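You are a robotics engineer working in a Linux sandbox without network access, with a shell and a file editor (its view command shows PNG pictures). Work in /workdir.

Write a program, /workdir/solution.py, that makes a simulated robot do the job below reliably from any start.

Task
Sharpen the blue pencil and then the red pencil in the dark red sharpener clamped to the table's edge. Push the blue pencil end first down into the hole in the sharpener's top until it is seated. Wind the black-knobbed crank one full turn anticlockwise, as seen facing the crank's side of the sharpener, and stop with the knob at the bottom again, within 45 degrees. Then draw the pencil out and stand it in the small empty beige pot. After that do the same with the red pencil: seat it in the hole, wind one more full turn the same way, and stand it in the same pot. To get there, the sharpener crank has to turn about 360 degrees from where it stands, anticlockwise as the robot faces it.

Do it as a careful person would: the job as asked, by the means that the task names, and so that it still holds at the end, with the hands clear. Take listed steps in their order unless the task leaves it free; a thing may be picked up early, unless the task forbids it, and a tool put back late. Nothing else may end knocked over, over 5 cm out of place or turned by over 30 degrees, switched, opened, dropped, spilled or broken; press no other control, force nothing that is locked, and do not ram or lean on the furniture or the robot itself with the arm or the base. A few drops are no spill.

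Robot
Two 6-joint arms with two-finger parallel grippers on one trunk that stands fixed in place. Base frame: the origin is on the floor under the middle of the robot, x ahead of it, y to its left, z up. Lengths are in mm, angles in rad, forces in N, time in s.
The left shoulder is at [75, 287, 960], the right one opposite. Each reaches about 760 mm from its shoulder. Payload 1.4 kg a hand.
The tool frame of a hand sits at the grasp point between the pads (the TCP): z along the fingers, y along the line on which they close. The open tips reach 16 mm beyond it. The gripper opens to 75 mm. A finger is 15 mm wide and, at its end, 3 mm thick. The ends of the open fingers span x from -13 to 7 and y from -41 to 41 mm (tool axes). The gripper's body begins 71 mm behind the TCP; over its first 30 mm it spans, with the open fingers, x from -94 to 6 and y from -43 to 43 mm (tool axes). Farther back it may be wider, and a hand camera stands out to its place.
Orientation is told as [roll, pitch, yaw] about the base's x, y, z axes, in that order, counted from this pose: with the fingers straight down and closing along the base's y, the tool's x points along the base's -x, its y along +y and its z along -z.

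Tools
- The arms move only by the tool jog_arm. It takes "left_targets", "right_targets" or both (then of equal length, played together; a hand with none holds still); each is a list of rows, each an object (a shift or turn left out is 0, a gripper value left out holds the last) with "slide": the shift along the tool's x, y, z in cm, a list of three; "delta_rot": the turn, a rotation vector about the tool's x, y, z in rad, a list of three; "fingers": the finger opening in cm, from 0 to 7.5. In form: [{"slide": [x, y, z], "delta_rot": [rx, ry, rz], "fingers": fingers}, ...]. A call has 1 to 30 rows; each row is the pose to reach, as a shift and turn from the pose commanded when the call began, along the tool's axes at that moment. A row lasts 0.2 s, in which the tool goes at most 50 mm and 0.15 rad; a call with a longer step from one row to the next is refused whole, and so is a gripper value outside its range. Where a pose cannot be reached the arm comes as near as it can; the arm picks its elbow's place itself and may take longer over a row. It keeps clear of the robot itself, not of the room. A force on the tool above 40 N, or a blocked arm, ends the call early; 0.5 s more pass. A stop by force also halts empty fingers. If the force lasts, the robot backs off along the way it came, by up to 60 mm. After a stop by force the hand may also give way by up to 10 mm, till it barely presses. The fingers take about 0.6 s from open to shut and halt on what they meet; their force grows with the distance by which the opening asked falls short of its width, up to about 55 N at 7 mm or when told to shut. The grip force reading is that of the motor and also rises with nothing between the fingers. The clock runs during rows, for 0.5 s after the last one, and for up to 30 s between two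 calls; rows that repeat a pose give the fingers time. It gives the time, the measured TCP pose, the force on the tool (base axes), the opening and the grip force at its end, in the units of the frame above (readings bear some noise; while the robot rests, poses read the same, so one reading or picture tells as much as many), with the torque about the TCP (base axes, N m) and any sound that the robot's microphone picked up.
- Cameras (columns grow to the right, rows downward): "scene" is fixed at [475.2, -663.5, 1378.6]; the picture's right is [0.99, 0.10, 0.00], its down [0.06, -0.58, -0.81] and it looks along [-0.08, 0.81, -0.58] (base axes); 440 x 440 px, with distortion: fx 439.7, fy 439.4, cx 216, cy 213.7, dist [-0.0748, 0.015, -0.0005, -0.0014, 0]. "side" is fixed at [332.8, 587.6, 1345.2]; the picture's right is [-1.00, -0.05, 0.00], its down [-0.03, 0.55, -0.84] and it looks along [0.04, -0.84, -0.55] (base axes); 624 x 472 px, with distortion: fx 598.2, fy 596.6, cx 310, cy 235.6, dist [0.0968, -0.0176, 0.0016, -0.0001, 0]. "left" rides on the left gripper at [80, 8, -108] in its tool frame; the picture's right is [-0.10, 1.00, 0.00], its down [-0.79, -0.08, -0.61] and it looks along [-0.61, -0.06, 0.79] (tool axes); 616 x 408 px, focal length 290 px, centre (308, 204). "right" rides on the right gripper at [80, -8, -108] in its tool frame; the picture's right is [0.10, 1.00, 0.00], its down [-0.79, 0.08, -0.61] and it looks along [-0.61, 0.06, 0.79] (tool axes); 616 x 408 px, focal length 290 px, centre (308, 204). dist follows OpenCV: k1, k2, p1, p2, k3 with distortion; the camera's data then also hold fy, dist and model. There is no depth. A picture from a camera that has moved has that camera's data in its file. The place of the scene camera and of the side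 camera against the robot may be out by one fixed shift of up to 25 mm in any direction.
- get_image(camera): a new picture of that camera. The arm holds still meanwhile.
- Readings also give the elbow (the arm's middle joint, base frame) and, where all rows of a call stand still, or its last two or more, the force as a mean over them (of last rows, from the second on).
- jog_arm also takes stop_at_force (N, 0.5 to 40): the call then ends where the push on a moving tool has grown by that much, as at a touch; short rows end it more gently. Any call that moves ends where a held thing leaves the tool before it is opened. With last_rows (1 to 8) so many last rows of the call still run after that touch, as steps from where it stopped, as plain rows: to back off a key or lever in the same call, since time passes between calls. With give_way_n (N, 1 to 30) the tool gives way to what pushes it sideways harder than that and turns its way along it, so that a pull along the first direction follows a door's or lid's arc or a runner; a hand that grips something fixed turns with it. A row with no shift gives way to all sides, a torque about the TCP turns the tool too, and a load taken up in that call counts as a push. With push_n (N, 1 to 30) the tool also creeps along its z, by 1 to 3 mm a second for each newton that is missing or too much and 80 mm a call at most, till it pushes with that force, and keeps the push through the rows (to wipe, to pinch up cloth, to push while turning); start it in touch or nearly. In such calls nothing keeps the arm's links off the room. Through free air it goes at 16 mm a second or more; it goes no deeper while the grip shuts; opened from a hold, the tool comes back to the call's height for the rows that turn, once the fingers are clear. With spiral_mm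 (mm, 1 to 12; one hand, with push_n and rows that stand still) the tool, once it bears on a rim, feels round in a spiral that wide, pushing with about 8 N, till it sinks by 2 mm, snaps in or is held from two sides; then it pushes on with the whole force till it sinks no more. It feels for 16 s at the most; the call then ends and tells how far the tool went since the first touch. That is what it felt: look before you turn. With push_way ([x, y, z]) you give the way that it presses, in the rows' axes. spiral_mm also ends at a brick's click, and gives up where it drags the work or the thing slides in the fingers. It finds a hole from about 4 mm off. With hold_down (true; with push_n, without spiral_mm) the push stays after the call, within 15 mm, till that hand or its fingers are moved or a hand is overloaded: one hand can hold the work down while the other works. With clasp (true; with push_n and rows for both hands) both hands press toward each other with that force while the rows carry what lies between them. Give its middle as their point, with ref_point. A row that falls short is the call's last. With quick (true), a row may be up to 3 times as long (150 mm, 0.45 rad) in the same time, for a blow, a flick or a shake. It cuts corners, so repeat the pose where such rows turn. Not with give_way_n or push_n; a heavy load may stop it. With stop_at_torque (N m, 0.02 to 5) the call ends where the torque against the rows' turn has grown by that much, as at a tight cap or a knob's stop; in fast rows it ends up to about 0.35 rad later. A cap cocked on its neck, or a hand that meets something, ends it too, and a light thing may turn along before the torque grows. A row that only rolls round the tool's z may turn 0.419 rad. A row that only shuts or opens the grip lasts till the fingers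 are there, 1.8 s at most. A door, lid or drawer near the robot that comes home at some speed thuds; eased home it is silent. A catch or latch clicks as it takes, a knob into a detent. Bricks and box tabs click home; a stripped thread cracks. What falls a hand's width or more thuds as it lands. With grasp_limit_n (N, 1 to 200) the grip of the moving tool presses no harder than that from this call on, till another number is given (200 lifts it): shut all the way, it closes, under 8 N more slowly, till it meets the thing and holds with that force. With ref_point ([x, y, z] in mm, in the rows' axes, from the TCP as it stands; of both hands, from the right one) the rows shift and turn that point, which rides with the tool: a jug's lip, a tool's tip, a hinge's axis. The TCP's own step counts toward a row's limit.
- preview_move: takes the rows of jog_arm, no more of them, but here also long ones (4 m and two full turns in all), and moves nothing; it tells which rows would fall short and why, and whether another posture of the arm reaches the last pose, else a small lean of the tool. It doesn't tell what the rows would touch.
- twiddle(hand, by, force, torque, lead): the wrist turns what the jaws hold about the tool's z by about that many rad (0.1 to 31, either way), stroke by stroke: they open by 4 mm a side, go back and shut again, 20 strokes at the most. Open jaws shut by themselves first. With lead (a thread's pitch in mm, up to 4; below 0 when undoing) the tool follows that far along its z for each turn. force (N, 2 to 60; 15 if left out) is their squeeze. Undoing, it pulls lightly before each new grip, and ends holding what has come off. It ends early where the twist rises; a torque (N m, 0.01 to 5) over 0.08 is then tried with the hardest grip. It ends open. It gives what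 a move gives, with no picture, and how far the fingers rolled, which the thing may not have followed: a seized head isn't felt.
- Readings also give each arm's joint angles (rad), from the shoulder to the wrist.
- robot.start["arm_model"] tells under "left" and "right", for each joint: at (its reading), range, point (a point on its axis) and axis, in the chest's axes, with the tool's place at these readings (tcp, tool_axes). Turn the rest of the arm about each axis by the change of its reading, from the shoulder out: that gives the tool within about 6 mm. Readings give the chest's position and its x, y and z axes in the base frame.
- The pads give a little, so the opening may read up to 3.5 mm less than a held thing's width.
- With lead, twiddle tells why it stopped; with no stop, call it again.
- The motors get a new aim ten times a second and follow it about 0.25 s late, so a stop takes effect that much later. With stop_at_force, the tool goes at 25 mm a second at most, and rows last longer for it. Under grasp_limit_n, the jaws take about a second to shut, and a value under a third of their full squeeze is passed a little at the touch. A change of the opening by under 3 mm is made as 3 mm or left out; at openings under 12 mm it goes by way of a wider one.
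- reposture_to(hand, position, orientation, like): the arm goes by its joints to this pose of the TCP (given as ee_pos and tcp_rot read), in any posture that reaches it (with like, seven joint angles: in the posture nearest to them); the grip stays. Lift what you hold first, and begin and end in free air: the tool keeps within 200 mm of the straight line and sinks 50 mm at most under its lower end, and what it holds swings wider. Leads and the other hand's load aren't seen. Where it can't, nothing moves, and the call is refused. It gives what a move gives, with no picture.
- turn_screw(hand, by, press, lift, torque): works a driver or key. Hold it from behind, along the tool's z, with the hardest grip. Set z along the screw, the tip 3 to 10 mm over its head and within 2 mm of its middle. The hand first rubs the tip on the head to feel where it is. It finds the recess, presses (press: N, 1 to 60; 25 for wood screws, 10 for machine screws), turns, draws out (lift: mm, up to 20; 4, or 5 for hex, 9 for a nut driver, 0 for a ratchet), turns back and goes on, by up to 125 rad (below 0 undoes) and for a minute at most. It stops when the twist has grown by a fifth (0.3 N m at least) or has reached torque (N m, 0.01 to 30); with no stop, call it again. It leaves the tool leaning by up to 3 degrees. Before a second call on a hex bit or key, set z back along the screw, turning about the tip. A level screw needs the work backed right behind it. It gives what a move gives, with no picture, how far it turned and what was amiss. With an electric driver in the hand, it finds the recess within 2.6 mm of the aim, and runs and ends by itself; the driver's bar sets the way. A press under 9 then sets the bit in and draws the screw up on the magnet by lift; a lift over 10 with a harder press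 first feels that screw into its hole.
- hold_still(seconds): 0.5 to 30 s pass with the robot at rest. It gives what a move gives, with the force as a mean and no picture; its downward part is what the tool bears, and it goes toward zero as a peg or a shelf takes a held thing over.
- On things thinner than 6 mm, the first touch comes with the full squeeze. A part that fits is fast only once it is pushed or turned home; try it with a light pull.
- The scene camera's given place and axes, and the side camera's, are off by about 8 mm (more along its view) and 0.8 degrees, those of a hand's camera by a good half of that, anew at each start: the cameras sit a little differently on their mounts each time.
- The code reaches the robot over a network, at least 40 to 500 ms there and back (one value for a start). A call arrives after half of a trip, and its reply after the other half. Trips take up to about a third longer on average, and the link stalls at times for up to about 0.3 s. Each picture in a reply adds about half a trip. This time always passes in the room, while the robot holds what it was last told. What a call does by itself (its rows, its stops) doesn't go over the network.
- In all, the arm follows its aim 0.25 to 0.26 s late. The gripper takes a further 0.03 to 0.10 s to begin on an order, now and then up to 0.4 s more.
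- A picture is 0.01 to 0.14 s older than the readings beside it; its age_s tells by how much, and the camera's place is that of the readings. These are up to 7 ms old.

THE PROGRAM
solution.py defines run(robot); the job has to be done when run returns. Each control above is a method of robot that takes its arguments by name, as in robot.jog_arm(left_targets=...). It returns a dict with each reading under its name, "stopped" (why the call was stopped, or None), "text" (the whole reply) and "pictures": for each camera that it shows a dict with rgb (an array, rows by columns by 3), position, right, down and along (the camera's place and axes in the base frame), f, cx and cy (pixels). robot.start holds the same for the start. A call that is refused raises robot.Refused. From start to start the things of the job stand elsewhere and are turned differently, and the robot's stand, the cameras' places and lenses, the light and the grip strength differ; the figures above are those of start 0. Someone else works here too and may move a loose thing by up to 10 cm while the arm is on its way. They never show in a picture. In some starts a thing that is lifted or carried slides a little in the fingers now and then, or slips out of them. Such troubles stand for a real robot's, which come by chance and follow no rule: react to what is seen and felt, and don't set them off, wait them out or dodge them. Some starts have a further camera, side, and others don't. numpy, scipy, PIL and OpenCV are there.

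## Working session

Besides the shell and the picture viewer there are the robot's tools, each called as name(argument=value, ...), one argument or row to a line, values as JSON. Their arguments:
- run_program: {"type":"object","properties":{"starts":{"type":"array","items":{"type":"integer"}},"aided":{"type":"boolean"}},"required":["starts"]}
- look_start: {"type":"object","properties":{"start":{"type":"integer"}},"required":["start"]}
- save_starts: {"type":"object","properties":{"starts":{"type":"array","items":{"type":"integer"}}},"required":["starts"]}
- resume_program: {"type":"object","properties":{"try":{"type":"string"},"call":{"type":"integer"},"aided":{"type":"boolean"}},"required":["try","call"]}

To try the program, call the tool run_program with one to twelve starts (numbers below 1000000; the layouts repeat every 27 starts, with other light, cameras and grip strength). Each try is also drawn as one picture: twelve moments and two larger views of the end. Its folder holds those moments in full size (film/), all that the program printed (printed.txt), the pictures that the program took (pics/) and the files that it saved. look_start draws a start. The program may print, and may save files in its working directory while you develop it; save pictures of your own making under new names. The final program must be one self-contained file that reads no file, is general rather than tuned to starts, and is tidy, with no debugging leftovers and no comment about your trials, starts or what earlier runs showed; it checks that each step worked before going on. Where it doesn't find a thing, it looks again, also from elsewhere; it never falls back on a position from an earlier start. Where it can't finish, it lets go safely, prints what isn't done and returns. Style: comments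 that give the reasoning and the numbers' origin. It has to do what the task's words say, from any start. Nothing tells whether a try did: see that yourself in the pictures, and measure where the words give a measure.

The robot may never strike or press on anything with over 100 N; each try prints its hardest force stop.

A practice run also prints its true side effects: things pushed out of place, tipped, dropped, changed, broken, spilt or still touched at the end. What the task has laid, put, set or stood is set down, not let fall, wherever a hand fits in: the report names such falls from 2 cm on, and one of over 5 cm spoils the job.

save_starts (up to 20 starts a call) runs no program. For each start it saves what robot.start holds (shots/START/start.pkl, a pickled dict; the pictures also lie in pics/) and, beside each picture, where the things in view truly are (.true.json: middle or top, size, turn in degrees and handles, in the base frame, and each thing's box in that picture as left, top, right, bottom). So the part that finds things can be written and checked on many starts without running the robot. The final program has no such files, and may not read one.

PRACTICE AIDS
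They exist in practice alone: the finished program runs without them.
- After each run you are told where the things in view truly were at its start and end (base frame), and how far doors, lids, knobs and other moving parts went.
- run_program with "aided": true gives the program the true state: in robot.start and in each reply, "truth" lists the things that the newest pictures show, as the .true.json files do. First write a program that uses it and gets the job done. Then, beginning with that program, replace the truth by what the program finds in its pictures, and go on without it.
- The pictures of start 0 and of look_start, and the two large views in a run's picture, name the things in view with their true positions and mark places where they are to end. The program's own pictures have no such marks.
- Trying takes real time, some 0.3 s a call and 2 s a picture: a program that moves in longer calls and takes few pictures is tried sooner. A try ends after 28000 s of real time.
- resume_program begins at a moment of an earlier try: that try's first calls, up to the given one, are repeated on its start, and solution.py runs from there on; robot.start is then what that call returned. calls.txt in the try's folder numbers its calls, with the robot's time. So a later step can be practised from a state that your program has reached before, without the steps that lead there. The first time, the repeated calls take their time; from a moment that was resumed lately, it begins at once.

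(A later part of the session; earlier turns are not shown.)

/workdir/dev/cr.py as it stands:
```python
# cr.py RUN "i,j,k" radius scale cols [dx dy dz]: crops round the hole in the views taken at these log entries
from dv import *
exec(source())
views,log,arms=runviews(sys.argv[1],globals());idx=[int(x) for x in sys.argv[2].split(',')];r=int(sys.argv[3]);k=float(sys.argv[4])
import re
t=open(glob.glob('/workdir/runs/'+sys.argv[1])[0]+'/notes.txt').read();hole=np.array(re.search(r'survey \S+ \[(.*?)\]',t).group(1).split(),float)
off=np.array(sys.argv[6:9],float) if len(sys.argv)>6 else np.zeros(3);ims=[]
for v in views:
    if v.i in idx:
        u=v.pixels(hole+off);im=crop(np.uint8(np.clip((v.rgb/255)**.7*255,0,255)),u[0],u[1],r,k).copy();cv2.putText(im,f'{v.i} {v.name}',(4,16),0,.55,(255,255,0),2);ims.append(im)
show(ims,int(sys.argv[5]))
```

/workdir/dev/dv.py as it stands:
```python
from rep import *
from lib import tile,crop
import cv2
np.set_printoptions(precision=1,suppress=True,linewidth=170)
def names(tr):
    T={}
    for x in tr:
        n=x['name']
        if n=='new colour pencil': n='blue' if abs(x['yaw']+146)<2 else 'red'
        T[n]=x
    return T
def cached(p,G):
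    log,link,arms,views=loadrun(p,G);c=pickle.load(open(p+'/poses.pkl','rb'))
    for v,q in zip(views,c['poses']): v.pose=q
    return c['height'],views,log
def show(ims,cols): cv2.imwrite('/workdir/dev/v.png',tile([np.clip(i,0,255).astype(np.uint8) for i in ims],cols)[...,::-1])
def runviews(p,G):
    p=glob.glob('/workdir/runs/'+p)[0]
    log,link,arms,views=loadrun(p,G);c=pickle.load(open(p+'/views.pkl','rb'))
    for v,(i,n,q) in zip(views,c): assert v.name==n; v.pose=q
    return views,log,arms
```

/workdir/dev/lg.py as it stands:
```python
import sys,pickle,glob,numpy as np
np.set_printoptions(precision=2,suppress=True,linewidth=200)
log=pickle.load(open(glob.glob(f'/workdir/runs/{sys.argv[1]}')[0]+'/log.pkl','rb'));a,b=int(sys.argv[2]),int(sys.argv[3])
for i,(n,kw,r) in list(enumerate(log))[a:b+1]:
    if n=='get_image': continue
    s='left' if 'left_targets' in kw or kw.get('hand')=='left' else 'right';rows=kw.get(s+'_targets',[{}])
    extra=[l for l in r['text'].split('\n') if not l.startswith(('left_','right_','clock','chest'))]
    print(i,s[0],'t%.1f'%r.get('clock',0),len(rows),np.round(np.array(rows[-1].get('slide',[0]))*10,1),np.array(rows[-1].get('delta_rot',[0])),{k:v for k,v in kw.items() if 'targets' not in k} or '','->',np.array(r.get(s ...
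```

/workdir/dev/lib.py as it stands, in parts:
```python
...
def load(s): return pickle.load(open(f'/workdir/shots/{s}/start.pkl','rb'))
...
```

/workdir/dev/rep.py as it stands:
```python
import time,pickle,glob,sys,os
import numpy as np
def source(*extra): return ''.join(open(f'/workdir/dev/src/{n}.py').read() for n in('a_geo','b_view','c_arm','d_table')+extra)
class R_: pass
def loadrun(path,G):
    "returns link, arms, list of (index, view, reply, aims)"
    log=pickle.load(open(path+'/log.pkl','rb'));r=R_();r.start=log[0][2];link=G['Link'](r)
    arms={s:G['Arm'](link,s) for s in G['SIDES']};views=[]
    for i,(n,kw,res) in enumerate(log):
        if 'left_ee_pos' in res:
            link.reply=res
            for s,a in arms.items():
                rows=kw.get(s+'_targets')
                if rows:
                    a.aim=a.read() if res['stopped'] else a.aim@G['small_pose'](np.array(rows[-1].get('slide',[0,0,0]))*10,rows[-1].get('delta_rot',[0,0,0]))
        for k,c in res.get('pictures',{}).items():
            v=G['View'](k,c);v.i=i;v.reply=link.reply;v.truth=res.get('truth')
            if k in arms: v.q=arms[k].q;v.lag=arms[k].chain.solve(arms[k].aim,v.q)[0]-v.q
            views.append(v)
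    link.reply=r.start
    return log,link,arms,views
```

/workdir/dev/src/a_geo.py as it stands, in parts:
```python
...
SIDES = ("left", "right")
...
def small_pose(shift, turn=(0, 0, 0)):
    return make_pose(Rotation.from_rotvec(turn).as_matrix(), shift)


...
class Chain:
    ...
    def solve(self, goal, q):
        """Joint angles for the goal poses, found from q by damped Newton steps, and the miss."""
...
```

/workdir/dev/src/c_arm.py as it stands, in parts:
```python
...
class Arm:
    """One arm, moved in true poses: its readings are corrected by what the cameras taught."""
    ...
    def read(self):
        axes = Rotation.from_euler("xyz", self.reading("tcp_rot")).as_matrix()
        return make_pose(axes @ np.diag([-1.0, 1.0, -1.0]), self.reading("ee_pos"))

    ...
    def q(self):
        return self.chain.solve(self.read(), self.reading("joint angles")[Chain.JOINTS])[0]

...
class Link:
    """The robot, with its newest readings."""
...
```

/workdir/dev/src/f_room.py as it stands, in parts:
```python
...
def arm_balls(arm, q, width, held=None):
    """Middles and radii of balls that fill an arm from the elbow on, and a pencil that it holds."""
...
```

run_program(
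  starts=[28,29,30,31,32,34,35,36,37],
  aided=true,
)

```text
start 28: the program did not end by itself; ended at 331 s after 233 calls; force stops 0; side effects: new pencil is still touched; picture: runs/010_start28/film.png
truly, at the start (base frame, mm): new colour pencil middle [449.0, 66.0, 753.0], turned -146.0 degrees; sharpener hole top [530.0, 125.0, 812.0], turned 180.0 degrees; sharpener crank middle [474.0, 125.0, 780.0], turned to 0.0 degrees (shut -7200.0, open 7200.0); brush pot middle [678.0, 41.0, 790.0], turned -1.0 degrees; new colour pencil middle [394.0, -33.0, 753.0], turned -59.0 degrees; ink pad lid middle [400.0, -200.0, 760.0], turned to 180.0 degrees (shut 0.0, open 180.0); shavings drawer middle [530.0, 119.0, 763.0], slid to 0.0 (shut 0.0, open 50.0); ink pad middle [475.0, -200.0, 756.0], turned 180.0 degrees; glue pump middle [620.0, -194.0, 916.0], slid to -0.0 (shut 0.0, open 13.0); glue pump bottle middle [620.0, -180.0, 817.0], turned 0.0 degrees; sponge middle [420.0, -400.0, 766.0]
truly, at the end (base frame, mm): new colour pencil middle [685.0, 14.0, 842.0], turned -49.0 degrees; sharpener hole top [530.0, 125.0, 812.0], turned 180.0 degrees; sharpener crank middle [474.0, 124.0, 780.0], turned to 361.6 degrees (shut -7200.0, open 7200.0); brush pot middle [678.0, 41.0, 790.0], turned -1.0 degrees; new colour pencil middle [530.0, 123.0, 919.0], turned 45.0 degrees; shavings drawer middle [530.0, 119.0, 763.0], slid to 0.0 (shut 0.0, open 50.0); glue pump middle [620.0, -194.0, 916.0], slid to -0.0 (shut 0.0, open 13.0); glue pump bottle middle [620.0, -180.0, 817.0], turned 0.0 degrees; ink pad middle [475.0, -200.0, 756.0], turned 180.0 degrees; ink pad lid middle [400.0, -200.0, 760.0], turned to 180.0 degrees (shut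 0.0, open 180.0); craft dryer middle [830.0, -30.0, 777.0], turned 180.0 degrees; dryer switch middle [855.0, -30.0, 808.0], slid to 0.0 (shut 0.0, open 9.0)
truly, parts that move: sharpener crank turns from -7200 (shut) to 7200 (open) degrees: 0 at the start, 0 to 361.6 on the way, 361.6 at the end; ink pad lid turns from 0 (shut) to 180 (open) degrees: 180 at the start, 180 to 180 on the way, 180 at the end; shavings drawer slides from 0 (shut) to 50 (open) mm: 0 at the start, 0 to 0 on the way, 0 at the end; glue pump slides from 0 (shut) to 13 (open) mm: -0 at the start, -0 to -0 on the way, -0 at the end; dryer switch slides from 0 (shut) to 9 (open) mm: 0 at the start, 0 to 0 on the way, 0 at the end; glue gun trigger slides from 0 (shut) to 13 (open) mm: -0 at the start, -0 to -0 on the way, -0 at the end
Trying again: the pencil did not go down freely.
Trying again: the blue pencil has shifted in the fingers.
Trying again: the red pencil is not where it lay.

start 29: the program did not end by itself; ended at 463 s after 321 calls; force stops 0; side effects: none; picture: runs/010_start29/film.png
truly, at the start (base frame, mm): new colour pencil middle [399.0, 16.0, 753.0], turned -146.0 degrees; sharpener hole top [480.0, 75.0, 812.0], turned 180.0 degrees; sharpener crank middle [424.0, 75.0, 780.0], turned to 0.0 degrees (shut -7200.0, open 7200.0); brush pot middle [576.0, 7.0, 790.0], turned -122.0 degrees; new colour pencil middle [344.0, -83.0, 753.0], turned -59.0 degrees; ink pad lid middle [350.0, -250.0, 760.0], turned to 180.0 degrees (shut 0.0, open 180.0); shavings drawer middle [480.0, 69.0, 763.0], slid to 0.0 (shut 0.0, open 50.0); ink pad middle [425.0, -250.0, 756.0], turned 180.0 degrees; glue pump middle [570.0, -244.0, 916.0],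 slid to -0.0 (shut 0.0, open 13.0); glue pump bottle middle [570.0, -230.0, 817.0], turned 0.0 degrees
truly, at the end (base frame, mm): new colour pencil middle [600.0, 8.0, 830.0], turned -69.0 degrees; sharpener hole top [480.0, 75.0, 812.0], turned 180.0 degrees; sharpener crank middle [424.0, 75.0, 780.0], turned to 720.5 degrees (shut -7200.0, open 7200.0); brush pot middle [576.0, 7.0, 790.0], turned -122.0 degrees; new colour pencil middle [576.0, 34.0, 843.0], turned 36.0 degrees; glue pump middle [570.0, -244.0, 916.0], slid to -0.0 (shut 0.0, open 13.0); ink pad lid middle [350.0, -250.0, 760.0], turned to 180.0 degrees (shut 0.0, open 180.0); ink pad middle [425.0, -250.0, 756.0], turned 180.0 degrees; glue pump bottle middle [570.0, -230.0, 817.0], turned 0.0 degrees; sponge middle [370.0, -450.0, 766.0]; shavings drawer middle [480.0, 69.0, 763.0], slid to 0.0 (shut 0.0, open 50.0); rubber stamp middle [580.0, -470.0, 788.0], turned -170.0 degrees
truly, parts that move: sharpener crank turns from -7200 (shut) to 7200 (open) degrees: 0 at the start, 0 to 720.5 on the way, 720.5 at the end; ink pad lid turns from 0 (shut) to 180 (open) degrees: 180 at the start, 180 to 180 on the way, 180 at the end; shavings drawer slides from 0 (shut) to 50 (open) mm: 0 at the start, 0 to 0 on the way, 0 at the end; glue pump slides from 0 (shut) to 13 (open) mm: -0 at the start, -0 to -0 on the way, -0 at the end; dryer switch slides from 0 (shut) to 9 (open) mm: 0 at the start, 0 to 0 on the way, 0 at the end

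start 30: the program ran to its end; ended at 493 s after 345 calls; force stops 0; side effects: none; picture: runs/010_start30/film.png
truly, at the start (base frame, mm): new colour pencil middle [399.0, -34.0, 753.0], turned -146.0 degrees; sharpener hole top [480.0, 25.0, 812.0], turned 180.0 degrees; sharpener crank middle [424.0, 25.0, 780.0], turned to 0.0 degrees (shut -7200.0, open 7200.0); brush pot middle [489.0, -133.0, 790.0], turned 66.0 degrees; new colour pencil middle [344.0, -133.0, 753.0], turned -59.0 degrees; ink pad lid middle [350.0, -300.0, 760.0], turned to 180.0 degrees (shut 0.0, open 180.0); shavings drawer middle [480.0, 19.0, 763.0], slid to 0.0 (shut 0.0, open 50.0); ink pad middle [425.0, -300.0, 756.0], turned 180.0 degrees; glue pump middle [570.0, -294.0, 916.0], slid to -0.0 (shut 0.0, open 13.0); glue pump bottle middle [570.0, -280.0, 817.0], turned 0.0 degrees
truly, at the end (base frame, mm): new colour pencil middle [516.0, -136.0, 843.0], turned -114.0 degrees; sharpener hole top [480.0, 25.0, 812.0], turned 180.0 degrees; sharpener crank middle [424.0, 25.0, 780.0], turned to 719.1 degrees (shut -7200.0, open 7200.0); brush pot middle [489.0, -133.0, 790.0], turned 66.0 degrees; new colour pencil middle [487.0, -109.0, 830.0], turned 38.0 degrees; glue pump middle [570.0, -294.0, 916.0], slid to -0.0 (shut 0.0, open 13.0); ink pad lid middle [350.0, -300.0, 760.0], turned to 180.0 degrees (shut 0.0, open 180.0); ink pad middle [425.0, -300.0, 756.0], turned 180.0 degrees; glue pump bottle middle [570.0, -280.0, 817.0], turned 0.0 degrees; sponge middle [370.0, -500.0, 766.0]; shavings drawer middle [480.0, 19.0, 763.0], slid to 0.0 (shut 0.0, open 50.0); rubber stamp middle [580.0, -520.0, 788.0], turned -170.0 degrees
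truly, parts that move: sharpener crank turns from -7200 (shut) to 7200 (open) degrees: 0 at the start, -0.1 to 719.1 on the way, 719.1 at the end; ink pad lid turns from 0 (shut) to 180 (open) degrees: 180 at the start, 180 to 180 on the way, 180 at the end; shavings drawer slides from 0 (shut) to 50 (open) mm: 0 at the start, 0 to 0 on the way, 0 at the end; glue pump slides from 0 (shut) to 13 (open) mm: -0 at the start, -0 to -0 on the way, -0 at the end; dryer switch slides from 0 (shut) to 9 (open) mm: 0 at the start, 0 to 0 on the way, 0 at the end
Trying again: the pencil did not go down freely.
The blue pencil is sharpened and stands in the pot.
The red pencil is sharpened and stands in the pot.

start 31: the program ran to its end; ended at 275 s after 161 calls; force stops 0; side effects: new pencil is still touched; picture: runs/010_start31/film.png
truly, at the start (base frame, mm): new colour pencil middle [399.0, 66.0, 753.0], turned -146.0 degrees; sharpener hole top [480.0, 125.0, 812.0], turned -180.0 degrees; sharpener crank middle [424.0, 125.0, 780.0], turned to 0.0 degrees (shut -7200.0, open 7200.0); brush pot middle [685.0, -143.0, 790.0], turned -112.0 degrees; new colour pencil middle [344.0, -33.0, 753.0], turned -59.0 degrees; ink pad lid middle [350.0, -200.0, 760.0], turned to 180.0 degrees (shut 0.0, open 180.0); shavings drawer middle [480.0, 120.0, 763.0], slid to 0.0 (shut 0.0, open 50.0); ink pad middle [425.0, -200.0, 756.0], turned -180.0 degrees; glue pump middle [570.0, -194.0, 916.0], slid to -0.0 (shut 0.0, open 13.0); glue pump bottle middle [570.0, -180.0, 817.0], turned 0.0 degrees; sponge middle [370.0, -400.0, 766.0]
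truly, at the end (base frame, mm): new colour pencil middle [688.0, -121.0, 969.0], turned -118.0 degrees; sharpener hole top [480.0, 125.0, 812.0], turned -180.0 degrees; sharpener crank middle [424.0, 125.0, 780.0], turned to 360.5 degrees (shut -7200.0, open 7200.0); brush pot middle [685.0, -143.0, 790.0], turned -112.0 degrees; new colour pencil middle [344.0, -33.0, 753.0], turned -59.0 degrees; glue pump middle [570.0, -194.0, 916.0], slid to -0.0 (shut 0.0, open 13.0); glue pump bottle middle [570.0, -180.0, 817.0], turned 0.0 degrees; dryer switch middle [805.0, -30.0, 808.0], slid to 0.0 (shut 0.0, open 9.0); craft dryer middle [780.0, -30.0, 777.0], turned -180.0 degrees; rinsing jar middle [810.0, -210.0, 797.0], turned 180.0 degrees; shavings drawer middle [480.0, 120.0, 763.0], slid to 0.0 (shut 0.0, open 50.0); glue drip tile middle [938.0, -100.0, 752.0], turned -176.0 degrees; plywood coaster blank middle [800.0, -360.0, 752.0], turned -175.0 degrees; ink pad middle [425.0, -200.0, 756.0], turned -180.0 degrees; plywood offcut middle [685.0, -400.0, 751.0], turned -94.0 degrees; rubber stamp middle [580.0, -420.0, 788.0], turned -170.0 degrees
truly, parts that move: sharpener crank turns from -7200 (shut) to 7200 (open) degrees: 0 at the start, 0 to 360.5 on the way, 360.5 at the end; ink pad lid turns from 0 (shut) to 180 (open) degrees: 180 at the start, 180 to 180 on the way, 180 at the end; shavings drawer slides from 0 (shut) to 50 (open) mm: 0 at the start, 0 to 0 on the way, 0 at the end; glue pump slides from 0 (shut) to 13 (open) mm: -0 at the start, -0 to -0 on the way, -0 at the end; dryer switch slides from 0 (shut) to 9 (open) mm: 0 at the start, 0 to 0 on the way, 0 at the end
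Trying again: the pencil did not go down freely.
Trying again: the left hand was stopped on its way.
Trying again: the left hand was stopped on its way.
Trying again: the left hand was stopped on its way.
Trying again: the left hand was stopped on its way.
Stopped: the left hand was stopped on its way.
Stopped: the right hand found no free way.
The blue pencil is sharpened and does NOT stand in the pot.
The red pencil is NOT sharpened and does NOT stand in the pot.

start 32: the program ran to its end; ended at 457 s after 277 calls; force stops 0; side effects: none; picture: runs/010_start32/film.png
truly, at the start (base frame, mm): new colour pencil middle [399.0, -34.0, 753.0], turned -146.0 degrees; sharpener hole top [480.0, 25.0, 812.0], turned 180.0 degrees; sharpener crank middle [424.0, 25.0, 780.0], turned to 0.0 degrees (shut -7200.0, open 7200.0); brush pot middle [513.0, -116.0, 790.0], turned -98.0 degrees; new colour pencil middle [344.0, -133.0, 753.0], turned -59.0 degrees; ink pad lid middle [350.0, -300.0, 760.0], turned to 180.0 degrees (shut 0.0, open 180.0); glue pump middle [570.0, -294.0, 916.0], slid to -0.0 (shut 0.0, open 13.0); ink pad middle [425.0, -300.0, 756.0], turned 180.0 degrees; shavings drawer middle [480.0, 19.0, 763.0], slid to 0.0 (shut 0.0, open 50.0); glue pump bottle middle [570.0, -280.0, 817.0], turned 0.0 degrees; sponge middle [370.0, -500.0, 766.0]
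truly, at the end (base frame, mm): new colour pencil middle [537.0, -114.0, 830.0], turned 3.0 degrees; sharpener hole top [480.0, 25.0, 812.0], turned 180.0 degrees; sharpener crank middle [424.0, 25.0, 780.0], turned to 359.9 degrees (shut -7200.0, open 7200.0); brush pot middle [513.0, -116.0, 790.0], turned -98.0 degrees; new colour pencil middle [391.0, -57.0, 753.0], turned 29.0 degrees; glue pump middle [570.0, -294.0, 916.0], slid to -0.0 (shut 0.0, open 13.0); ink pad lid middle [350.0, -300.0, 760.0], turned to 180.0 degrees (shut 0.0, open 180.0); ink pad middle [425.0, -300.0, 756.0], turned 180.0 degrees; glue pump bottle middle [570.0, -280.0, 817.0], turned 0.0 degrees; sponge middle [370.0, -500.0, 766.0]; shavings drawer middle [480.0, 19.0, 763.0], slid to 0.0 (shut 0.0, open 50.0); rubber stamp middle [580.0, -520.0, 788.0], turned -170.0 degrees
truly, parts that move: sharpener crank turns from -7200 (shut) to 7200 (open) degrees: 0 at the start, 0 to 359.9 on the way, 359.9 at the end; ink pad lid turns from 0 (shut) to 180 (open) degrees: 180 at the start, 180 to 180 on the way, 180 at the end; glue pump slides from 0 (shut) to 13 (open) mm: -0 at the start, -0 to -0 on the way, -0 at the end; shavings drawer slides from 0 (shut) to 50 (open) mm: 0 at the start, 0 to 0 on the way, 0 at the end; dryer switch slides from 0 (shut) to 9 (open) mm: 0 at the start, 0 to 0 on the way, 0 at the end
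Trying again: the red pencil has shifted in the fingers.
Trying again: the red pencil has shifted in the fingers.
Trying again: the red pencil has shifted in the fingers.
Trying again: the red pencil has shifted in the fingers.
Stopped: the red pencil has shifted in the fingers.
The blue pencil is sharpened and stands in the pot.
The red pencil is NOT sharpened and does NOT stand in the pot.

start 34: the program ran to its end; ended at 488 s after 354 calls; force stops 0; side effects: none; picture: runs/010_start34/film.png
truly, at the start (base frame, mm): new colour pencil middle [399.0, 16.0, 753.0], turned -146.0 degrees; sharpener hole top [480.0, 75.0, 812.0], turned 180.0 degrees; sharpener crank middle [424.0, 75.0, 780.0], turned to 0.0 degrees (shut -7200.0, open 7200.0); brush pot middle [599.0, 1.0, 790.0], turned -146.0 degrees; new colour pencil middle [344.0, -83.0, 753.0], turned -59.0 degrees; ink pad lid middle [350.0, -250.0, 760.0], turned to 180.0 degrees (shut 0.0, open 180.0); shavings drawer middle [480.0, 69.0, 763.0], slid to 0.0 (shut 0.0, open 50.0); ink pad middle [425.0, -250.0, 756.0], turned 180.0 degrees; glue pump middle [570.0, -244.0, 916.0], slid to -0.0 (shut 0.0, open 13.0); glue pump bottle middle [570.0, -230.0, 817.0], turned 0.0 degrees
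truly, at the end (base frame, mm): new colour pencil middle [618.0, -20.0, 841.0], turned -61.0 degrees; sharpener hole top [480.0, 75.0, 812.0], turned 180.0 degrees; sharpener crank middle [424.0, 76.0, 780.0], turned to 718.0 degrees (shut -7200.0, open 7200.0); brush pot middle [599.0, 1.0, 790.0], turned -146.0 degrees; new colour pencil middle [596.0, 28.0, 841.0], turned 37.0 degrees; glue pump middle [570.0, -244.0, 916.0], slid to -0.0 (shut 0.0, open 13.0); ink pad lid middle [350.0, -250.0, 760.0], turned to 180.0 degrees (shut 0.0, open 180.0); ink pad middle [425.0, -250.0, 756.0], turned 180.0 degrees; glue pump bottle middle [570.0, -230.0, 817.0], turned 0.0 degrees; sponge middle [370.0, -450.0, 766.0]; shavings drawer middle [480.0, 69.0, 763.0], slid to 0.0 (shut 0.0, open 50.0); rubber stamp middle [580.0, -470.0, 788.0], turned -170.0 degrees
truly, parts that move: sharpener crank turns from -7200 (shut) to 7200 (open) degrees: 0 at the start, 0 to 718 on the way, 718 at the end; ink pad lid turns from 0 (shut) to 180 (open) degrees: 180 at the start, 180 to 180 on the way, 180 at the end; shavings drawer slides from 0 (shut) to 50 (open) mm: 0 at the start, 0 to 0 on the way, 0 at the end; glue pump slides from 0 (shut) to 13 (open) mm: -0 at the start, -0 to -0 on the way, -0 at the end; dryer switch slides from 0 (shut) to 9 (open) mm: 0 at the start, 0 to 0 on the way, 0 at the end
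Trying again: the red pencil is not where it lay.
Trying again: the red pencil has shifted in the fingers.
The blue pencil is sharpened and stands in the pot.
The red pencil is sharpened and stands in the pot.

start 35: the program ran to its end; ended at 469 s after 335 calls; force stops 0; side effects: none; picture: runs/010_start35/film.png
truly, at the start (base frame, mm): new colour pencil middle [399.0, 66.0, 753.0], turned -146.0 degrees; sharpener hole top [480.0, 125.0, 812.0], turned 180.0 degrees; sharpener crank middle [424.0, 125.0, 780.0], turned to 0.0 degrees (shut -7200.0, open 7200.0); brush pot middle [629.0, -39.0, 790.0], turned -71.0 degrees; new colour pencil middle [344.0, -33.0, 753.0], turned -59.0 degrees; ink pad lid middle [350.0, -200.0, 760.0], turned to 180.0 degrees (shut 0.0, open 180.0); shavings drawer middle [480.0, 119.0, 763.0], slid to 0.0 (shut 0.0, open 50.0); ink pad middle [425.0, -200.0, 756.0], turned 180.0 degrees; glue pump middle [570.0, -194.0, 916.0], slid to -0.0 (shut 0.0, open 13.0); glue pump bottle middle [570.0, -180.0, 817.0], turned 0.0 degrees; sponge middle [370.0, -400.0, 766.0]
truly, at the end (base frame, mm): new colour pencil middle [648.0, -60.0, 842.0], turned -53.0 degrees; sharpener hole top [480.0, 125.0, 812.0], turned 180.0 degrees; sharpener crank middle [424.0, 125.0, 780.0], turned to 719.9 degrees (shut -7200.0, open 7200.0); brush pot middle [629.0, -39.0, 790.0], turned -71.0 degrees; new colour pencil middle [609.0, -19.0, 839.0], turned 66.0 degrees; glue pump middle [570.0, -194.0, 916.0], slid to -0.0 (shut 0.0, open 13.0); ink pad lid middle [350.0, -200.0, 760.0], turned to 180.0 degrees (shut 0.0, open 180.0); ink pad middle [425.0, -200.0, 756.0], turned 180.0 degrees; sponge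 middle [370.0, -400.0, 766.0]; glue pump bottle middle [570.0, -180.0, 817.0], turned 0.0 degrees; shavings drawer middle [480.0, 119.0, 763.0], slid to 0.0 (shut 0.0, open 50.0); rubber stamp middle [580.0, -420.0, 788.0], turned -170.0 degrees; plywood offcut middle [685.0, -400.0, 751.0], turned -94.0 degrees
truly, parts that move: sharpener crank turns from -7200 (shut) to 7200 (open) degrees: 0 at the start, 0 to 719.9 on the way, 719.9 at the end; ink pad lid turns from 0 (shut) to 180 (open) degrees: 180 at the start, 180 to 180 on the way, 180 at the end; shavings drawer slides from 0 (shut) to 50 (open) mm: 0 at the start, 0 to 0 on the way, 0 at the end; glue pump slides from 0 (shut) to 13 (open) mm: -0 at the start, -0 to -0 on the way, -0 at the end; dryer switch slides from 0 (shut) to 9 (open) mm: 0 at the start, 0 to 0 on the way, 0 at the end
Trying again: the pencil did not go down freely.
The blue pencil is sharpened and stands in the pot.
The red pencil is sharpened and stands in the pot.

start 36: the program ran to its end; ended at 544 s after 354 calls; force stops 0; side effects: none; picture: runs/010_start36/film.png
truly, at the start (base frame, mm): new colour pencil middle [399.0, 66.0, 753.0], turned -146.0 degrees; sharpener hole top [480.0, 125.0, 812.0], turned 180.0 degrees; sharpener crank middle [424.0, 125.0, 780.0], turned to 0.0 degrees (shut -7200.0, open 7200.0); brush pot middle [575.0, 12.0, 790.0], turned 45.0 degrees; new colour pencil middle [344.0, -33.0, 753.0], turned -59.0 degrees; ink pad lid middle [350.0, -200.0, 760.0], turned to 180.0 degrees (shut 0.0, open 180.0); ink pad middle [425.0, -200.0, 756.0], turned 180.0 degrees; shavings drawer middle [480.0, 119.0, 763.0], slid to 0.0 (shut 0.0, open 50.0); glue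 pump middle [570.0, -194.0, 916.0], slid to -0.0 (shut 0.0, open 13.0); glue pump bottle middle [570.0, -180.0, 817.0], turned 0.0 degrees; sponge middle [370.0, -400.0, 766.0]
truly, at the end (base frame, mm): new colour pencil middle [599.0, 16.0, 830.0], turned -58.0 degrees; sharpener hole top [480.0, 125.0, 812.0], turned 180.0 degrees; sharpener crank middle [424.0, 124.0, 780.0], turned to 720.8 degrees (shut -7200.0, open 7200.0); brush pot middle [575.0, 12.0, 790.0], turned 45.0 degrees; new colour pencil middle [552.0, 3.0, 831.0], turned 94.0 degrees; glue pump middle [570.0, -194.0, 916.0], slid to -0.0 (shut 0.0, open 13.0); ink pad lid middle [350.0, -200.0, 760.0], turned to 180.0 degrees (shut 0.0, open 180.0); ink pad middle [425.0, -200.0, 756.0], turned 180.0 degrees; sponge middle [370.0, -400.0, 766.0]; glue pump bottle middle [570.0, -180.0, 817.0], turned 0.0 degrees; shavings drawer middle [480.0, 119.0, 763.0], slid to 0.0 (shut 0.0, open 50.0); rubber stamp middle [580.0, -420.0, 788.0], turned -170.0 degrees; plywood offcut middle [685.0, -400.0, 751.0], turned -94.0 degrees
truly, parts that move: sharpener crank turns from -7200 (shut) to 7200 (open) degrees: 0 at the start, 0 to 720.8 on the way, 720.8 at the end; ink pad lid turns from 0 (shut) to 180 (open) degrees: 180 at the start, 180 to 180 on the way, 180 at the end; shavings drawer slides from 0 (shut) to 50 (open) mm: 0 at the start, 0 to 0 on the way, 0 at the end; glue pump slides from 0 (shut) to 13 (open) mm: -0 at the start, -0 to -0 on the way, -0 at the end; dryer switch slides from 0 (shut) to 9 (open) mm: 0 at the start, 0 to 0 on the way, 0 at the end
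Trying again: the pencil did not go down freely.
Trying again: the blue pencil has shifted in the fingers.
The blue pencil is sharpened and stands in the pot.
The red pencil is sharpened and stands in the pot.

start 37: the program ran to its end; ended at 542 s after 384 calls; force stops 0; side effects: none; picture: runs/010_start37/film.png
truly, at the start (base frame, mm): new colour pencil middle [399.0, 16.0, 753.0], turned -146.0 degrees; sharpener hole top [480.0, 75.0, 812.0], turned 180.0 degrees; sharpener crank middle [424.0, 75.0, 780.0], turned to 0.0 degrees (shut -7200.0, open 7200.0); brush pot middle [592.0, -110.0, 790.0], turned -72.0 degrees; new colour pencil middle [344.0, -83.0, 753.0], turned -59.0 degrees; ink pad lid middle [350.0, -250.0, 760.0], turned to 180.0 degrees (shut 0.0, open 180.0); ink pad middle [425.0, -250.0, 756.0], turned 180.0 degrees; shavings drawer middle [480.0, 69.0, 763.0], slid to 0.0 (shut 0.0, open 50.0); glue pump middle [570.0, -244.0, 916.0], slid to -0.0 (shut 0.0, open 13.0); glue pump bottle middle [570.0, -230.0, 817.0], turned 0.0 degrees
truly, at the end (base frame, mm): new colour pencil middle [571.0, -123.0, 830.0], turned -106.0 degrees; sharpener hole top [480.0, 75.0, 812.0], turned 180.0 degrees; sharpener crank middle [424.0, 75.0, 780.0], turned to 719.6 degrees (shut -7200.0, open 7200.0); brush pot middle [592.0, -110.0, 790.0], turned -72.0 degrees; new colour pencil middle [573.0, -90.0, 837.0], turned 4.0 degrees; glue pump middle [570.0, -244.0, 916.0], slid to -0.0 (shut 0.0, open 13.0); ink pad lid middle [350.0, -250.0, 760.0], turned to 180.0 degrees (shut 0.0, open 180.0); ink pad middle [425.0, -250.0, 756.0], turned 180.0 degrees; glue pump bottle middle [570.0, -230.0, 817.0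], turned 0.0 degrees; sponge middle [370.0, -450.0, 766.0]; shavings drawer middle [480.0, 69.0, 763.0], slid to 0.0 (shut 0.0, open 50.0); rubber stamp middle [580.0, -470.0, 788.0], turned -170.0 degrees
truly, parts that move: sharpener crank turns from -7200 (shut) to 7200 (open) degrees: 0 at the start, 0 to 719.6 on the way, 719.6 at the end; ink pad lid turns from 0 (shut) to 180 (open) degrees: 180 at the start, 180 to 180 on the way, 180 at the end; shavings drawer slides from 0 (shut) to 50 (open) mm: 0 at the start, 0 to 0 on the way, 0 at the end; glue pump slides from 0 (shut) to 13 (open) mm: -0 at the start, -0 to -0 on the way, -0 at the end; dryer switch slides from 0 (shut) to 9 (open) mm: 0 at the start, 0 to 0 on the way, 0 at the end
Trying again: the blue pencil has shifted in the fingers.
Trying again: the blue pencil has shifted in the fingers.
Trying again: the red pencil has shifted in the fingers.
Trying again: the red pencil has shifted in the fingers.
The blue pencil is sharpened and stands in the pot.
The red pencil is sharpened and stands in the pot.
```

```bash
cd /workdir/runs; ls -la 010_start28 010_start29 010_start30 | grep -v "^total\|^d"; tail -n 3 010_start28/calls.txt 010_start29/calls.txt | cut -c1-200; cat 010_start29/printed.txt | tail -5; free -m; df -h /workdir | tail -1; du -sh .
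```

```text
010_start28:
-rw-r--r--  1 agent agent    4633 Jan  1  1970 calls.txt
-rw-r--r--  1 agent agent 1161519 Jan  1  1970 film.png
-rw-r--r--  1 agent agent     157 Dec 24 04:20 printed.txt
-rw-r--r--  1 agent agent   78473 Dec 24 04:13 solution.py

010_start29:
-rw-r--r--  1 agent agent    6431 Jan  1  1970 calls.txt
-rw-r--r--  1 agent agent 1186473 Jan  1  1970 film.png
-rw-r--r--  1 agent agent       0 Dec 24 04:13 printed.txt
-rw-r--r--  1 agent agent   78473 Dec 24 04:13 solution.py

010_start30:
-rw-r--r--  1 agent agent     6934 Jan  1  1970 calls.txt
-rw-r--r--  1 agent agent  1252590 Jan  1  1970 film.png
-rw-r--r--  1 agent agent 83292345 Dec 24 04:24 log.pkl
-rw-r--r--  1 agent agent    15507 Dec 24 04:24 notes.txt
-rw-r--r--  1 agent agent      152 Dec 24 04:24 printed.txt
-rw-r--r--  1 agent agent    78473 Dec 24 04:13 solution.py
-rw-r--r--  1 agent agent    11175 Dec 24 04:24 views.pkl
==> 010_start28/calls.txt <==
231 329.9 s jog_arm
232 330.9 s jog_arm
233 331.0 s get_image

==> 010_start29/calls.txt <==
319 460.6 s jog_arm
320 460.8 s get_image
321 462.7 s get_image
               total        used        free      shared  buff/cache   available
Mem:            3984         346        3117          13         746        3638
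Swap:              0           0           0
/dev/vda        252G  2.9G   79G   4% /
1.4G	.
```

```bash
cd /workdir/runs; for s in 30 31 35 36; do echo == $s; grep -B4 "TROUBLE the pencil did not" 010_start$s/notes.txt | cut -c1-150; done; for s in 32 37; do echo == $s; grep -B3 "TROUBLE.*shifted" 010_start$s/notes.txt | cut -c1-170 | head -10; done
```

```text
== 30
36 held [0.5 2.1 -1.9 0.5 1.4 -1.0] tip [489.6 30.0 859.6] top [-0.2 -3.3 175.0]
36    est-truth [0.2 0.1 -0.4] tilt 179 z [861.0 1036.0]
37    down 7 [0.9 1.5 0.6] [-0.2 0.2 2.4] 5.8
38    down 3 [0.9 1.4 3.5] [0.0 1.0 0.6] 5.8
38 TROUBLE the pencil did not go down freely
== 31
140 pot [0.0 0.0 0.0]
142    down 88.0 [0.8 0.7 -2.3] [-15.8 -0.1 -1.4] 5.4
143    down 78.0 [-3.7 0.6 -12.1] [8.7 -0.2 0.5] 5.4
144    down 66.0 [7.6 1.0 16.1] [-13.7 -0.4 -0.3] 5.4
144 TROUBLE the pencil did not go down freely
== 35
290    pot votes [0.3 0.6 0.6 0.5]
290 pot [0.0 0.0 0.0]
292    down 88.0 [-5.8 2.7 -19.9] [8.7 -5.1 1.4] 5.9
293    down 78.0 [5.5 -3.4 19.1] [0.2 -0.6 -0.2] 5.9
293 TROUBLE the pencil did not go down freely
== 36
149 held [40.6 1.3 20.7 40.1 0.7 21.6] tip [573.6 7.7 748.9] top [25.4 1.9 173.1]
150    down 20 [5.6 2.2 3.1] [-11.9 -5.3 -2.4] 5.9
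151    down 10 [-7.4 -3.5 -15.1] [6.1 2.8 -0.2] 5.9
152    down 3 [7.5 3.1 16.0] [-7.9 -3.4 -1.5] 5.9
152 TROUBLE the pencil did not go down freely
== 32
188    pencil red [-21.5 -11.5] {left0:[0.4 0.7] scene1:[0.4 0.1] side2:[0.0 -0.6]}
188 held [16.3 -0.1 2.6 16.2 -0.3 2.9] tip [481.1 31.9 841.3] top [1.2 0.2 175.0]
188    est-truth [0.3 -0.3 -18.2] tilt 0 z [862.0 1037.0]
188 TROUBLE the red pencil has shifted in the fingers
--
208    pencil red [-19.5 -9.5] {left0:[0.4 0.5] scene1:[0.3 0.2] side2:[0.0 -0.3]}
208 held [14.3 -0.8 2.1 14.3 -0.5 2.5] tip [481.8 31.9 843.1] top [-1.8 -1.3 175.0]
208    est-truth [0.5 -0.0 -16.4] tilt 1 z [863.0 1038.0]
208 TROUBLE the red pencil has shifted in the fingers
--
== 37
139    est-truth [-6.9 -7.4 -2.6] tilt 173 z [920.0 1094.0]
139    pot votes [0.7 0.1 0.7 0.6]
139 pot [0.0 0.0 0.8]
139 TROUBLE the blue pencil has shifted in the fingers
--
147 held [52.6 -10.5 28.6 39.6 2.6 41.6] tip [589.3 -141.3 828.2] top [4.6 44.5 169.2]
147    pot votes [-0.1 -0.1 0.7 0.6]
147 pot [0.0 0.0 -0.8]
147 TROUBLE the blue pencil has shifted in the fingers
--
```

```bash
cd /workdir/dev; dmesg 2>/dev/null | grep -i "killed" | tail -3; python3 - <<'E'
from dv import *
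exec(source())
np.set_printoptions(precision=3,suppress=True,linewidth=200)
for run,a,b,side in (('010_start35',284,294,None),('010_start31',140,148,None)):
    log=pickle.load(open(f'/workdir/runs/{run}/log.pkl','rb'));r=R_();r.start=log[0][2];link=Link(r)
    arms={s:Arm(link,s) for s in SIDES}
    for i,(n,kw,res) in enumerate(log[:b+1]):
        if 'left_ee_pos' not in res: continue
        link.reply=res
        for s,arm in arms.items():
            rows=kw.get(s+'_targets')
            if rows:
                want=arm.aim@small_pose(np.array(rows[-1]['slide'])*10,rows[-1]['delta_rot'])
                bad=res['stopped'] or 'out of reach' in res['text']
                arm.aim=arm.read() if bad else want
                if i>=a:
                    qa=arm.chain.solve(want,arm.q)[0]
                    print(i,s[0],len(rows),'aim',want[:3,3].round(1),'at',arm.read()[:3,3].round(1),'q',arm.q.round(2),'lag',(qa-arm.q), [l[:200] for l in res['text'].split('\n') if 'reach' in l])
E
awk '$1>=120 && $1<=147' ../runs/010_start31/notes.txt | grep "plan\|leave\|travel" | cut -c1-150
```

```text
284 r 13 aim [ 566.3 -216.1  978.3] at [ 565.7 -215.7  983.1] q [ 0.07  0.85  0.63  1.36  1.04 -1.11] lag [-0.003  0.02  -0.018  0.012 -0.008 -0.007] []
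285 r 1 aim [ 566.3 -216.1  978.3] at [ 565.7 -215.6  982.9] q [ 0.07  0.86  0.61  1.37  1.04 -1.11] lag [-0.004  0.009  0.002 -0.001 -0.009 -0.007] []
287 r 8 aim [ 453.3 -101.1  981.4] at [ 453.5 -100.1  978.9] q [0.5  0.26 1.62 0.65 1.66 0.08] lag [ 0.    -0.014  0.013 -0.012  0.006  0.004] []
291 l 4 aim [ 595.   -45.  1005.8] at [ 596.6  -42.7 1012.3] q [ 0.56  0.89  0.66  0.65  1.51 -0.06] lag [0.005 0.01  0.    0.003 0.004 0.002] []
292 l 3 aim [593.9 -46.3 991. ] at [594.8 -44.5 977.9] q [ 0.56  0.9   0.76  0.59  1.51 -0.06] lag [ 0.004 -0.026  0.012 -0.014  0.005  0.004] []
293 l 3 aim [ 599.7  -49.  1001. ] at [ 600.8  -47.5 1006.8] q [ 0.56  0.94  0.6   0.67  1.51 -0.06] lag [ 0.003  0.011 -0.006  0.007  0.003  0.003] []
294 l 4 aim [ 598.5  -46.1 1037.9] at [ 599.   -45.4 1041.9] q [ 0.56  1.    0.36  0.82  1.51 -0.06] lag [ 0.002  0.048 -0.088  0.052  0.002  0.   ] []
141 r 6 aim [ 703.9 -157.7  998.6] at [ 701.7 -160.2 1007.3] q [ 0.    1.11  0.56  0.31  0.53 -0.21] lag [ 0.003  0.04  -0.048  0.018 -0.004 -0.001] []
142 r 3 aim [ 706.3 -157.6  988.7] at [ 705.4 -159.4  995.1] q [ 0.    1.15  0.54  0.3   0.53 -0.22] lag [ 0.003  0.018 -0.012  0.    -0.001  0.001] []
143 r 2 aim [ 705.5 -158.3  981. ] at [ 705.4 -159.4  974.7] q [ 0.    1.16  0.58  0.27  0.53 -0.21] lag [ 0.001 -0.013  0.012 -0.02  -0.005 -0.001] []
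144 r 1 aim [ 709.2 -158.8  981.1] at [ 710.1 -159.   991.9] q [ 0.    1.18  0.49  0.3   0.53 -0.21] lag [-0.     0.013  0.006  0.002 -0.005 -0.001] []
145 r 6 aim [ 705.3 -158.8 1037.6] at [ 702.1 -160.7  997.1] q [ 0.    1.23  0.33  0.48  0.54 -0.19] lag [ 0.003 -0.023 -0.062 -0.024  0.003  0.004] []
146 l 11 aim [ 373.2  255.7 1029. ] at [ 372.6  254.4 1025.9] q [ 0.14  0.05  1.58  1.22  1.41 -0.61] lag [-0.008  0.002 -0.015  0.012 -0.009 -0.011] []
147 r 15 aim [ 686.  -112.4 1028.4] at [ 685.8 -113.  1034.1] q [0.5  0.96 0.79 0.14 2.58 0.27] lag [ 0.002  0.014 -0.008  0.005  0.008  0.002] []
148 l 9 aim [ 519.4   49.  1035.9] at [ 513.9   63.1 1040. ] q [ 0.43  0.55  0.98  0.97  1.33 -0.36] lag [ 0.017  0.049 -0.056  0.    -0.005  0.02 ] ['left hand out of reach, approached as far as the arm can: row 9 (row 9: the arm would meet the other arm; short by 10.0 mm and 0.017 rad)']
121 plan left True 0.89 0.81 [[132.2 0.0 38.2] [-36.8 0.0 -7.1]]
121 plan right True 0.92 0.68 [[132.2 0.0 38.2] [-36.8 0.0 -7.1]]
121 travel left [2.0] ends 1.00 1.00 [1 17 63.1 1 0.7]
122 travel right [2.0] ends 1.00 1.00 [1 26 197.2 0 0.4]
132 leave 0.71 [[683.6 -148.6 752.6] [0.1 -0.1 1.0] 60.0]
132 travel right [-7.8 -98.0 -98.0 -98.0 -98.0 -5.0 -98.0 -98.0 -98.0 -98.0 -10.1] ends 1.00 1.00 [23 32 9.1 37 0.7]
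133 travel left [2.0] ends 1.00 1.00 [1 23 198.0 1 0.3]
136 travel left [2.0] ends 1.00 1.00 [1 9 103.9 1 0.2]
145 leave 1.00 [[676.5 -131.5 752.6] [0.0 0.1 1.0] -30.0]
145 travel left [2.0] ends 1.00 1.00 [1 23 127.4 11 0.5]
146 travel right [2.0] ends -2.18 1.00 [13 17 39.5 0 0.7]
147 travel left [2.0] ends 1.00 -0.71 [1 18 176.7 11 0.3]
```

```bash
cd /workdir/dev; python3 lg.py 010_start30 38 38 | cut -c150-420; grep "watch" ../runs/010_start30/notes.txt | head -2; awk '$1>=130 && $1<=156' ../runs/010_start37/notes.txt | grep "pencil blue\|held\|truth\|leave\|watch" | cut -c1-170; cat ../runs/010_start37/calls.txt | awk '$1>=133 && $1<=140' | tr '\n' ';'; python3 cr.py 010_start37 "134,137,138,139" 130 1.2 4 112 -185 70
```

```text
 approached as far as the arm can: row 1 (row 1: the arm would meet the other arm; short by 5.0 mm and 0.0 rad) left joints allow a turn about the tool's z of: [0.175, 0.0]
19 watch right 40.0 40.0 0.88
21 watch right -15.0 -10.0 1.00
131 leave 1.00 [[596.5 -112.7 754.7] [0.0 0.1 1.0] 30.0]
132 watch left -80.0 -70.0 1.00
135 watch left -25.0 -40.0 1.00
139    pencil blue [40.5 -14.5] {left0:[0.4 3.0] left1:[-2.2 0.1] scene2:[0.8 0.8] side3:[-0.2 0.5]}
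139 held [-29.4 5.3 -27.8 -23.4 -2.7 -33.2] tip [594.3 -99.8 917.5] top [-4.4 11.7 174.6]
139    est-truth [-6.9 -7.4 -2.6] tilt 173 z [920.0 1094.0]
139 leave 0.39 [[596.5 -112.7 755.5] [0.0 0.1 1.0] 40.0]
141 watch left -70.0 -70.0 1.00
143 watch left -15.0 -30.0 1.00
147    pencil blue [-61.5 -51.5] {left0:[-1.1 -0.2] left1:[2.4 -0.7] scene2:[0.9 0.7] side3:[1.5 1.3]}
147 held [52.6 -10.5 28.6 39.6 2.6 41.6] tip [589.3 -141.3 828.2] top [4.6 44.5 169.2]
148 leave 1.00 [[596.5 -112.7 754.7] [0.0 0.1 1.0] 30.0]
150 watch left -80.0 -70.0 1.00
152 watch left -25.0 -40.0 1.00
156    pencil blue [19.5 -26.5] {left0:[-0.5 -2.9] left1:[2.4 -0.2] scene2:[0.4 0.7] side3:[2.2 0.7]}
156 held [-17.1 1.3 -10.0 -19.5 3.8 -7.2] tip [598.4 -109.5 888.4] top [3.7 29.1 172.5]
133 202.6 s jog_arm;134 203.6 s jog_arm;135 203.7 s get_image;136 207.8 s jog_arm;137 207.9 s get_image;138 209.3 s get_image;139 209.5 s get_image;140 212.6 s jog_arm;
```

View /workdir/dev/v.png

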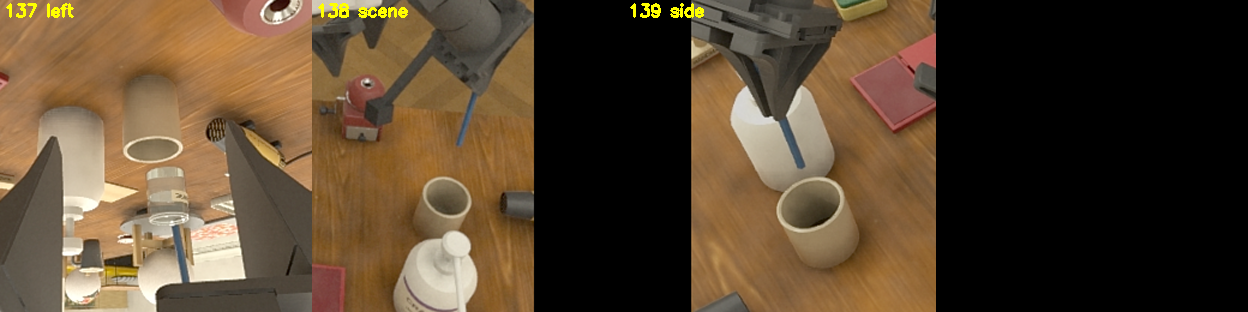

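```bash
cd /workdir/dev; cat > t7.py <<'E'
from dv import *
def note(*a): pass
exec(source('e_find','f_room'))
for run,i in (('010_start30',38),('010_start30',24),('010_start31',148)):
    log=pickle.load(open(f'/workdir/runs/{run}/log.pkl','rb'));r=R_();r.start=log[0][2];link=Link(r)
    arms={s:Arm(link,s) for s in SIDES}
    while 'left_ee_pos' not in log[i][2]: i-=1
    link.reply=log[i][2]
    (a,ra),(b,rb)=[arm_balls(x,x.q,x.width) for x in arms.values()]
    d=np.linalg.norm(a[:,None]-b,axis=-1)-ra[:,None]-rb
    print(run,i,d.min(),np.unravel_index(d.argmin(),d.shape))
E
python3 t7.py; grep -B3 -A1 "not where it lay" ../runs/010_start34/notes.txt | cut -c1-150; grep "found\|survey" ../runs/010_start34/notes.txt | cut -c1-220 | head -3; grep -h "standing" ../runs/010_start3*/notes.txt | awk '{print $3,$4,$5}' | tr '\n' ' '; echo; grep -h travel ../runs/010_start3*/notes.txt | awk '{ if (NF>13) print }' | cut -c1-140 | awk '!/ [0-9]\.[0-9]\] ends/' | head -20
```

```text
010_start30 38 62.28805387145721 (np.int64(24), np.int64(6))
010_start30 22 47.659638975462585 (np.int64(12), np.int64(10))
010_start31 148 7.121175234471714 (np.int64(11), np.int64(18))
160 travel right [2.0] ends 1.00 1.00 [1 21 45.2 1 1.0]
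162    pencil red [16.5 3.5] {right0:[0.0 -0.0]}
162 relook 20 [-2.3 2.7 -0.0 -2.2 2.7 -0.0] [13.6 -6.5 -62.4]
165 TROUBLE the red pencil is not where it lay
165 travel left [2.5] ends 1.00 1.00 [0 2 138.7 11 0.2]
8 survey 749.2 [489.9 73.5 848.9] [-65.5 0.0 -77.0] [608.5 -1.5 828.4] {blue:[[402.8 102.4 752.7] [414.0 -72.2 752.7]] red:[[297.9 -16.4 752.8] [409.4 -151.3 752.8]]}
172 found see_lying [255.8 -48.5 752.7 366.9 -183.7 752.9]
348 found see_in_pot [608.7 -3.8 751.5 641.8 -38.4 919.8]
[1.3 -0.2 -36.0] [11.3 -0.8 -74.0] [1.3 0.8 -40.0] [2.4 -28.1 -71.5] [10.2 -2.4 -75.9] [2.3 -28.7 -70.4] [1.7 0.5 -34.0] [0.8 -0.4 -32.0] [-28.1 -2.1 -71.4] [1.4 -1.3 -38.0] [0.8 -2.3 -74.9] [0.5 0.4 -38.0] [-2.1 2.0 -74.5] [0.2 -2.3 -76.9] [-2.7 2.6 -74.3] [1.7 0.3 -33.0] [5.4 -3.8 -69.1] [1.2 2.4 -34.0] [3.4 0.1 -73.9] [5.7 -4.3 -74.0] [4.4 -0.6 -73.9] [1.8 0.8 -39.0] [-26.9 -2.4 -70.6] [-0.1 1.4 -35.0] [28.2 -3.2 -71.5] [-27.4 -2.9 -72.3] [29.3 -2.6 -72.4] [2.1 0.9 -79.0] [26.0 12.9 -73.6] [0.6 1.1 -37.0] [8.2 -6.7 -73.7] [27.0 12.0 -72.5] [8.2 -7.6 -73.6] 
9 travel left [-2.2 -10.4 -98.0 -98.0 -98.0 -14.8 -14.8 -98.0 -12.1 -98.0 -14.8] ends 1.00 1.00 [16 22 17.4 0 0.5]
18 travel left [-5.6 -8.6 -98.0 -98.0 -98.0 -9.0 -98.0 -98.0 -10.8 -98.0 -9.0] ends 0.82 1.00 [11 17 7.3 0 0.8]
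332 travel left [-5.1 -3.5 -3.4 -34.5 -98.0 -1.9 -1.9 -35.6 -3.5 -27.6 -5.2] ends 0.57 1.00 [2 28 18.4 9 1.1]
132 travel right [-7.8 -98.0 -98.0 -98.0 -98.0 -5.0 -98.0 -98.0 -98.0 -98.0 -10.1] ends 1.00 1.00 [23 32 9.1 37 0.7]
161 travel right [-10.6 -10.6 -10.6 -98.0 -98.0 -7.4 -9.0 -34.3 -10.6 -98.0 -10.5] ends 1.00 0.93 [10 35 1.9 1 0.7]
9 travel left [-3.0 -34.2 -98.0 -98.0 -98.0 -16.5 -98.0 -98.0 -98.0 -98.0 -34.2] ends 1.00 1.00 [15 22 14.9 0 0.4]
18 travel left [-1.4 -98.0 -98.0 -98.0 -98.0 -98.0 -98.0 -98.0 -98.0 -98.0 -98.0] ends 0.85 1.00 [18 24 19.9 0 0.7]
18 travel left [-5.4 -2.3 -98.0 -98.0 -98.0 -2.4 -98.0 -98.0 -5.8 -98.0 -1.0] ends 0.86 1.00 [4 44 28.4 34 0.1]
283 travel right [-0.9 -98.0 -98.0 -98.0 -98.0 -0.9 -98.0 -98.0 -98.0 -98.0 -98.0] ends 1.00 0.83 [21 24 21.3 1 0.2]
286 travel right [-1.4 -98.0 -98.0 -98.0 -98.0 -98.0 -98.0 -98.0 -98.0 -98.0 -98.0] ends 1.00 0.76 [9 12 19.9 10 0.9]
341 travel right [-1.1 -4.1 -4.2 -35.2 -98.0 -2.1 -2.1 -36.0 -4.1 -27.7 -2.1] ends 0.63 1.00 [2 21 20.6 8 1.1]
9 travel left [-0.5 -6.3 -98.0 -98.0 -98.0 -11.7 -13.1 -98.0 -13.1 -98.0 -11.7] ends 1.00 1.00 [13 20 22.5 0 0.4]
18 travel left [-4.8 -4.4 -98.0 -98.0 -98.0 -5.6 -98.0 -98.0 -10.3 -98.0 -5.6] ends 0.89 1.00 [4 23 18.6 34 0.0]
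```

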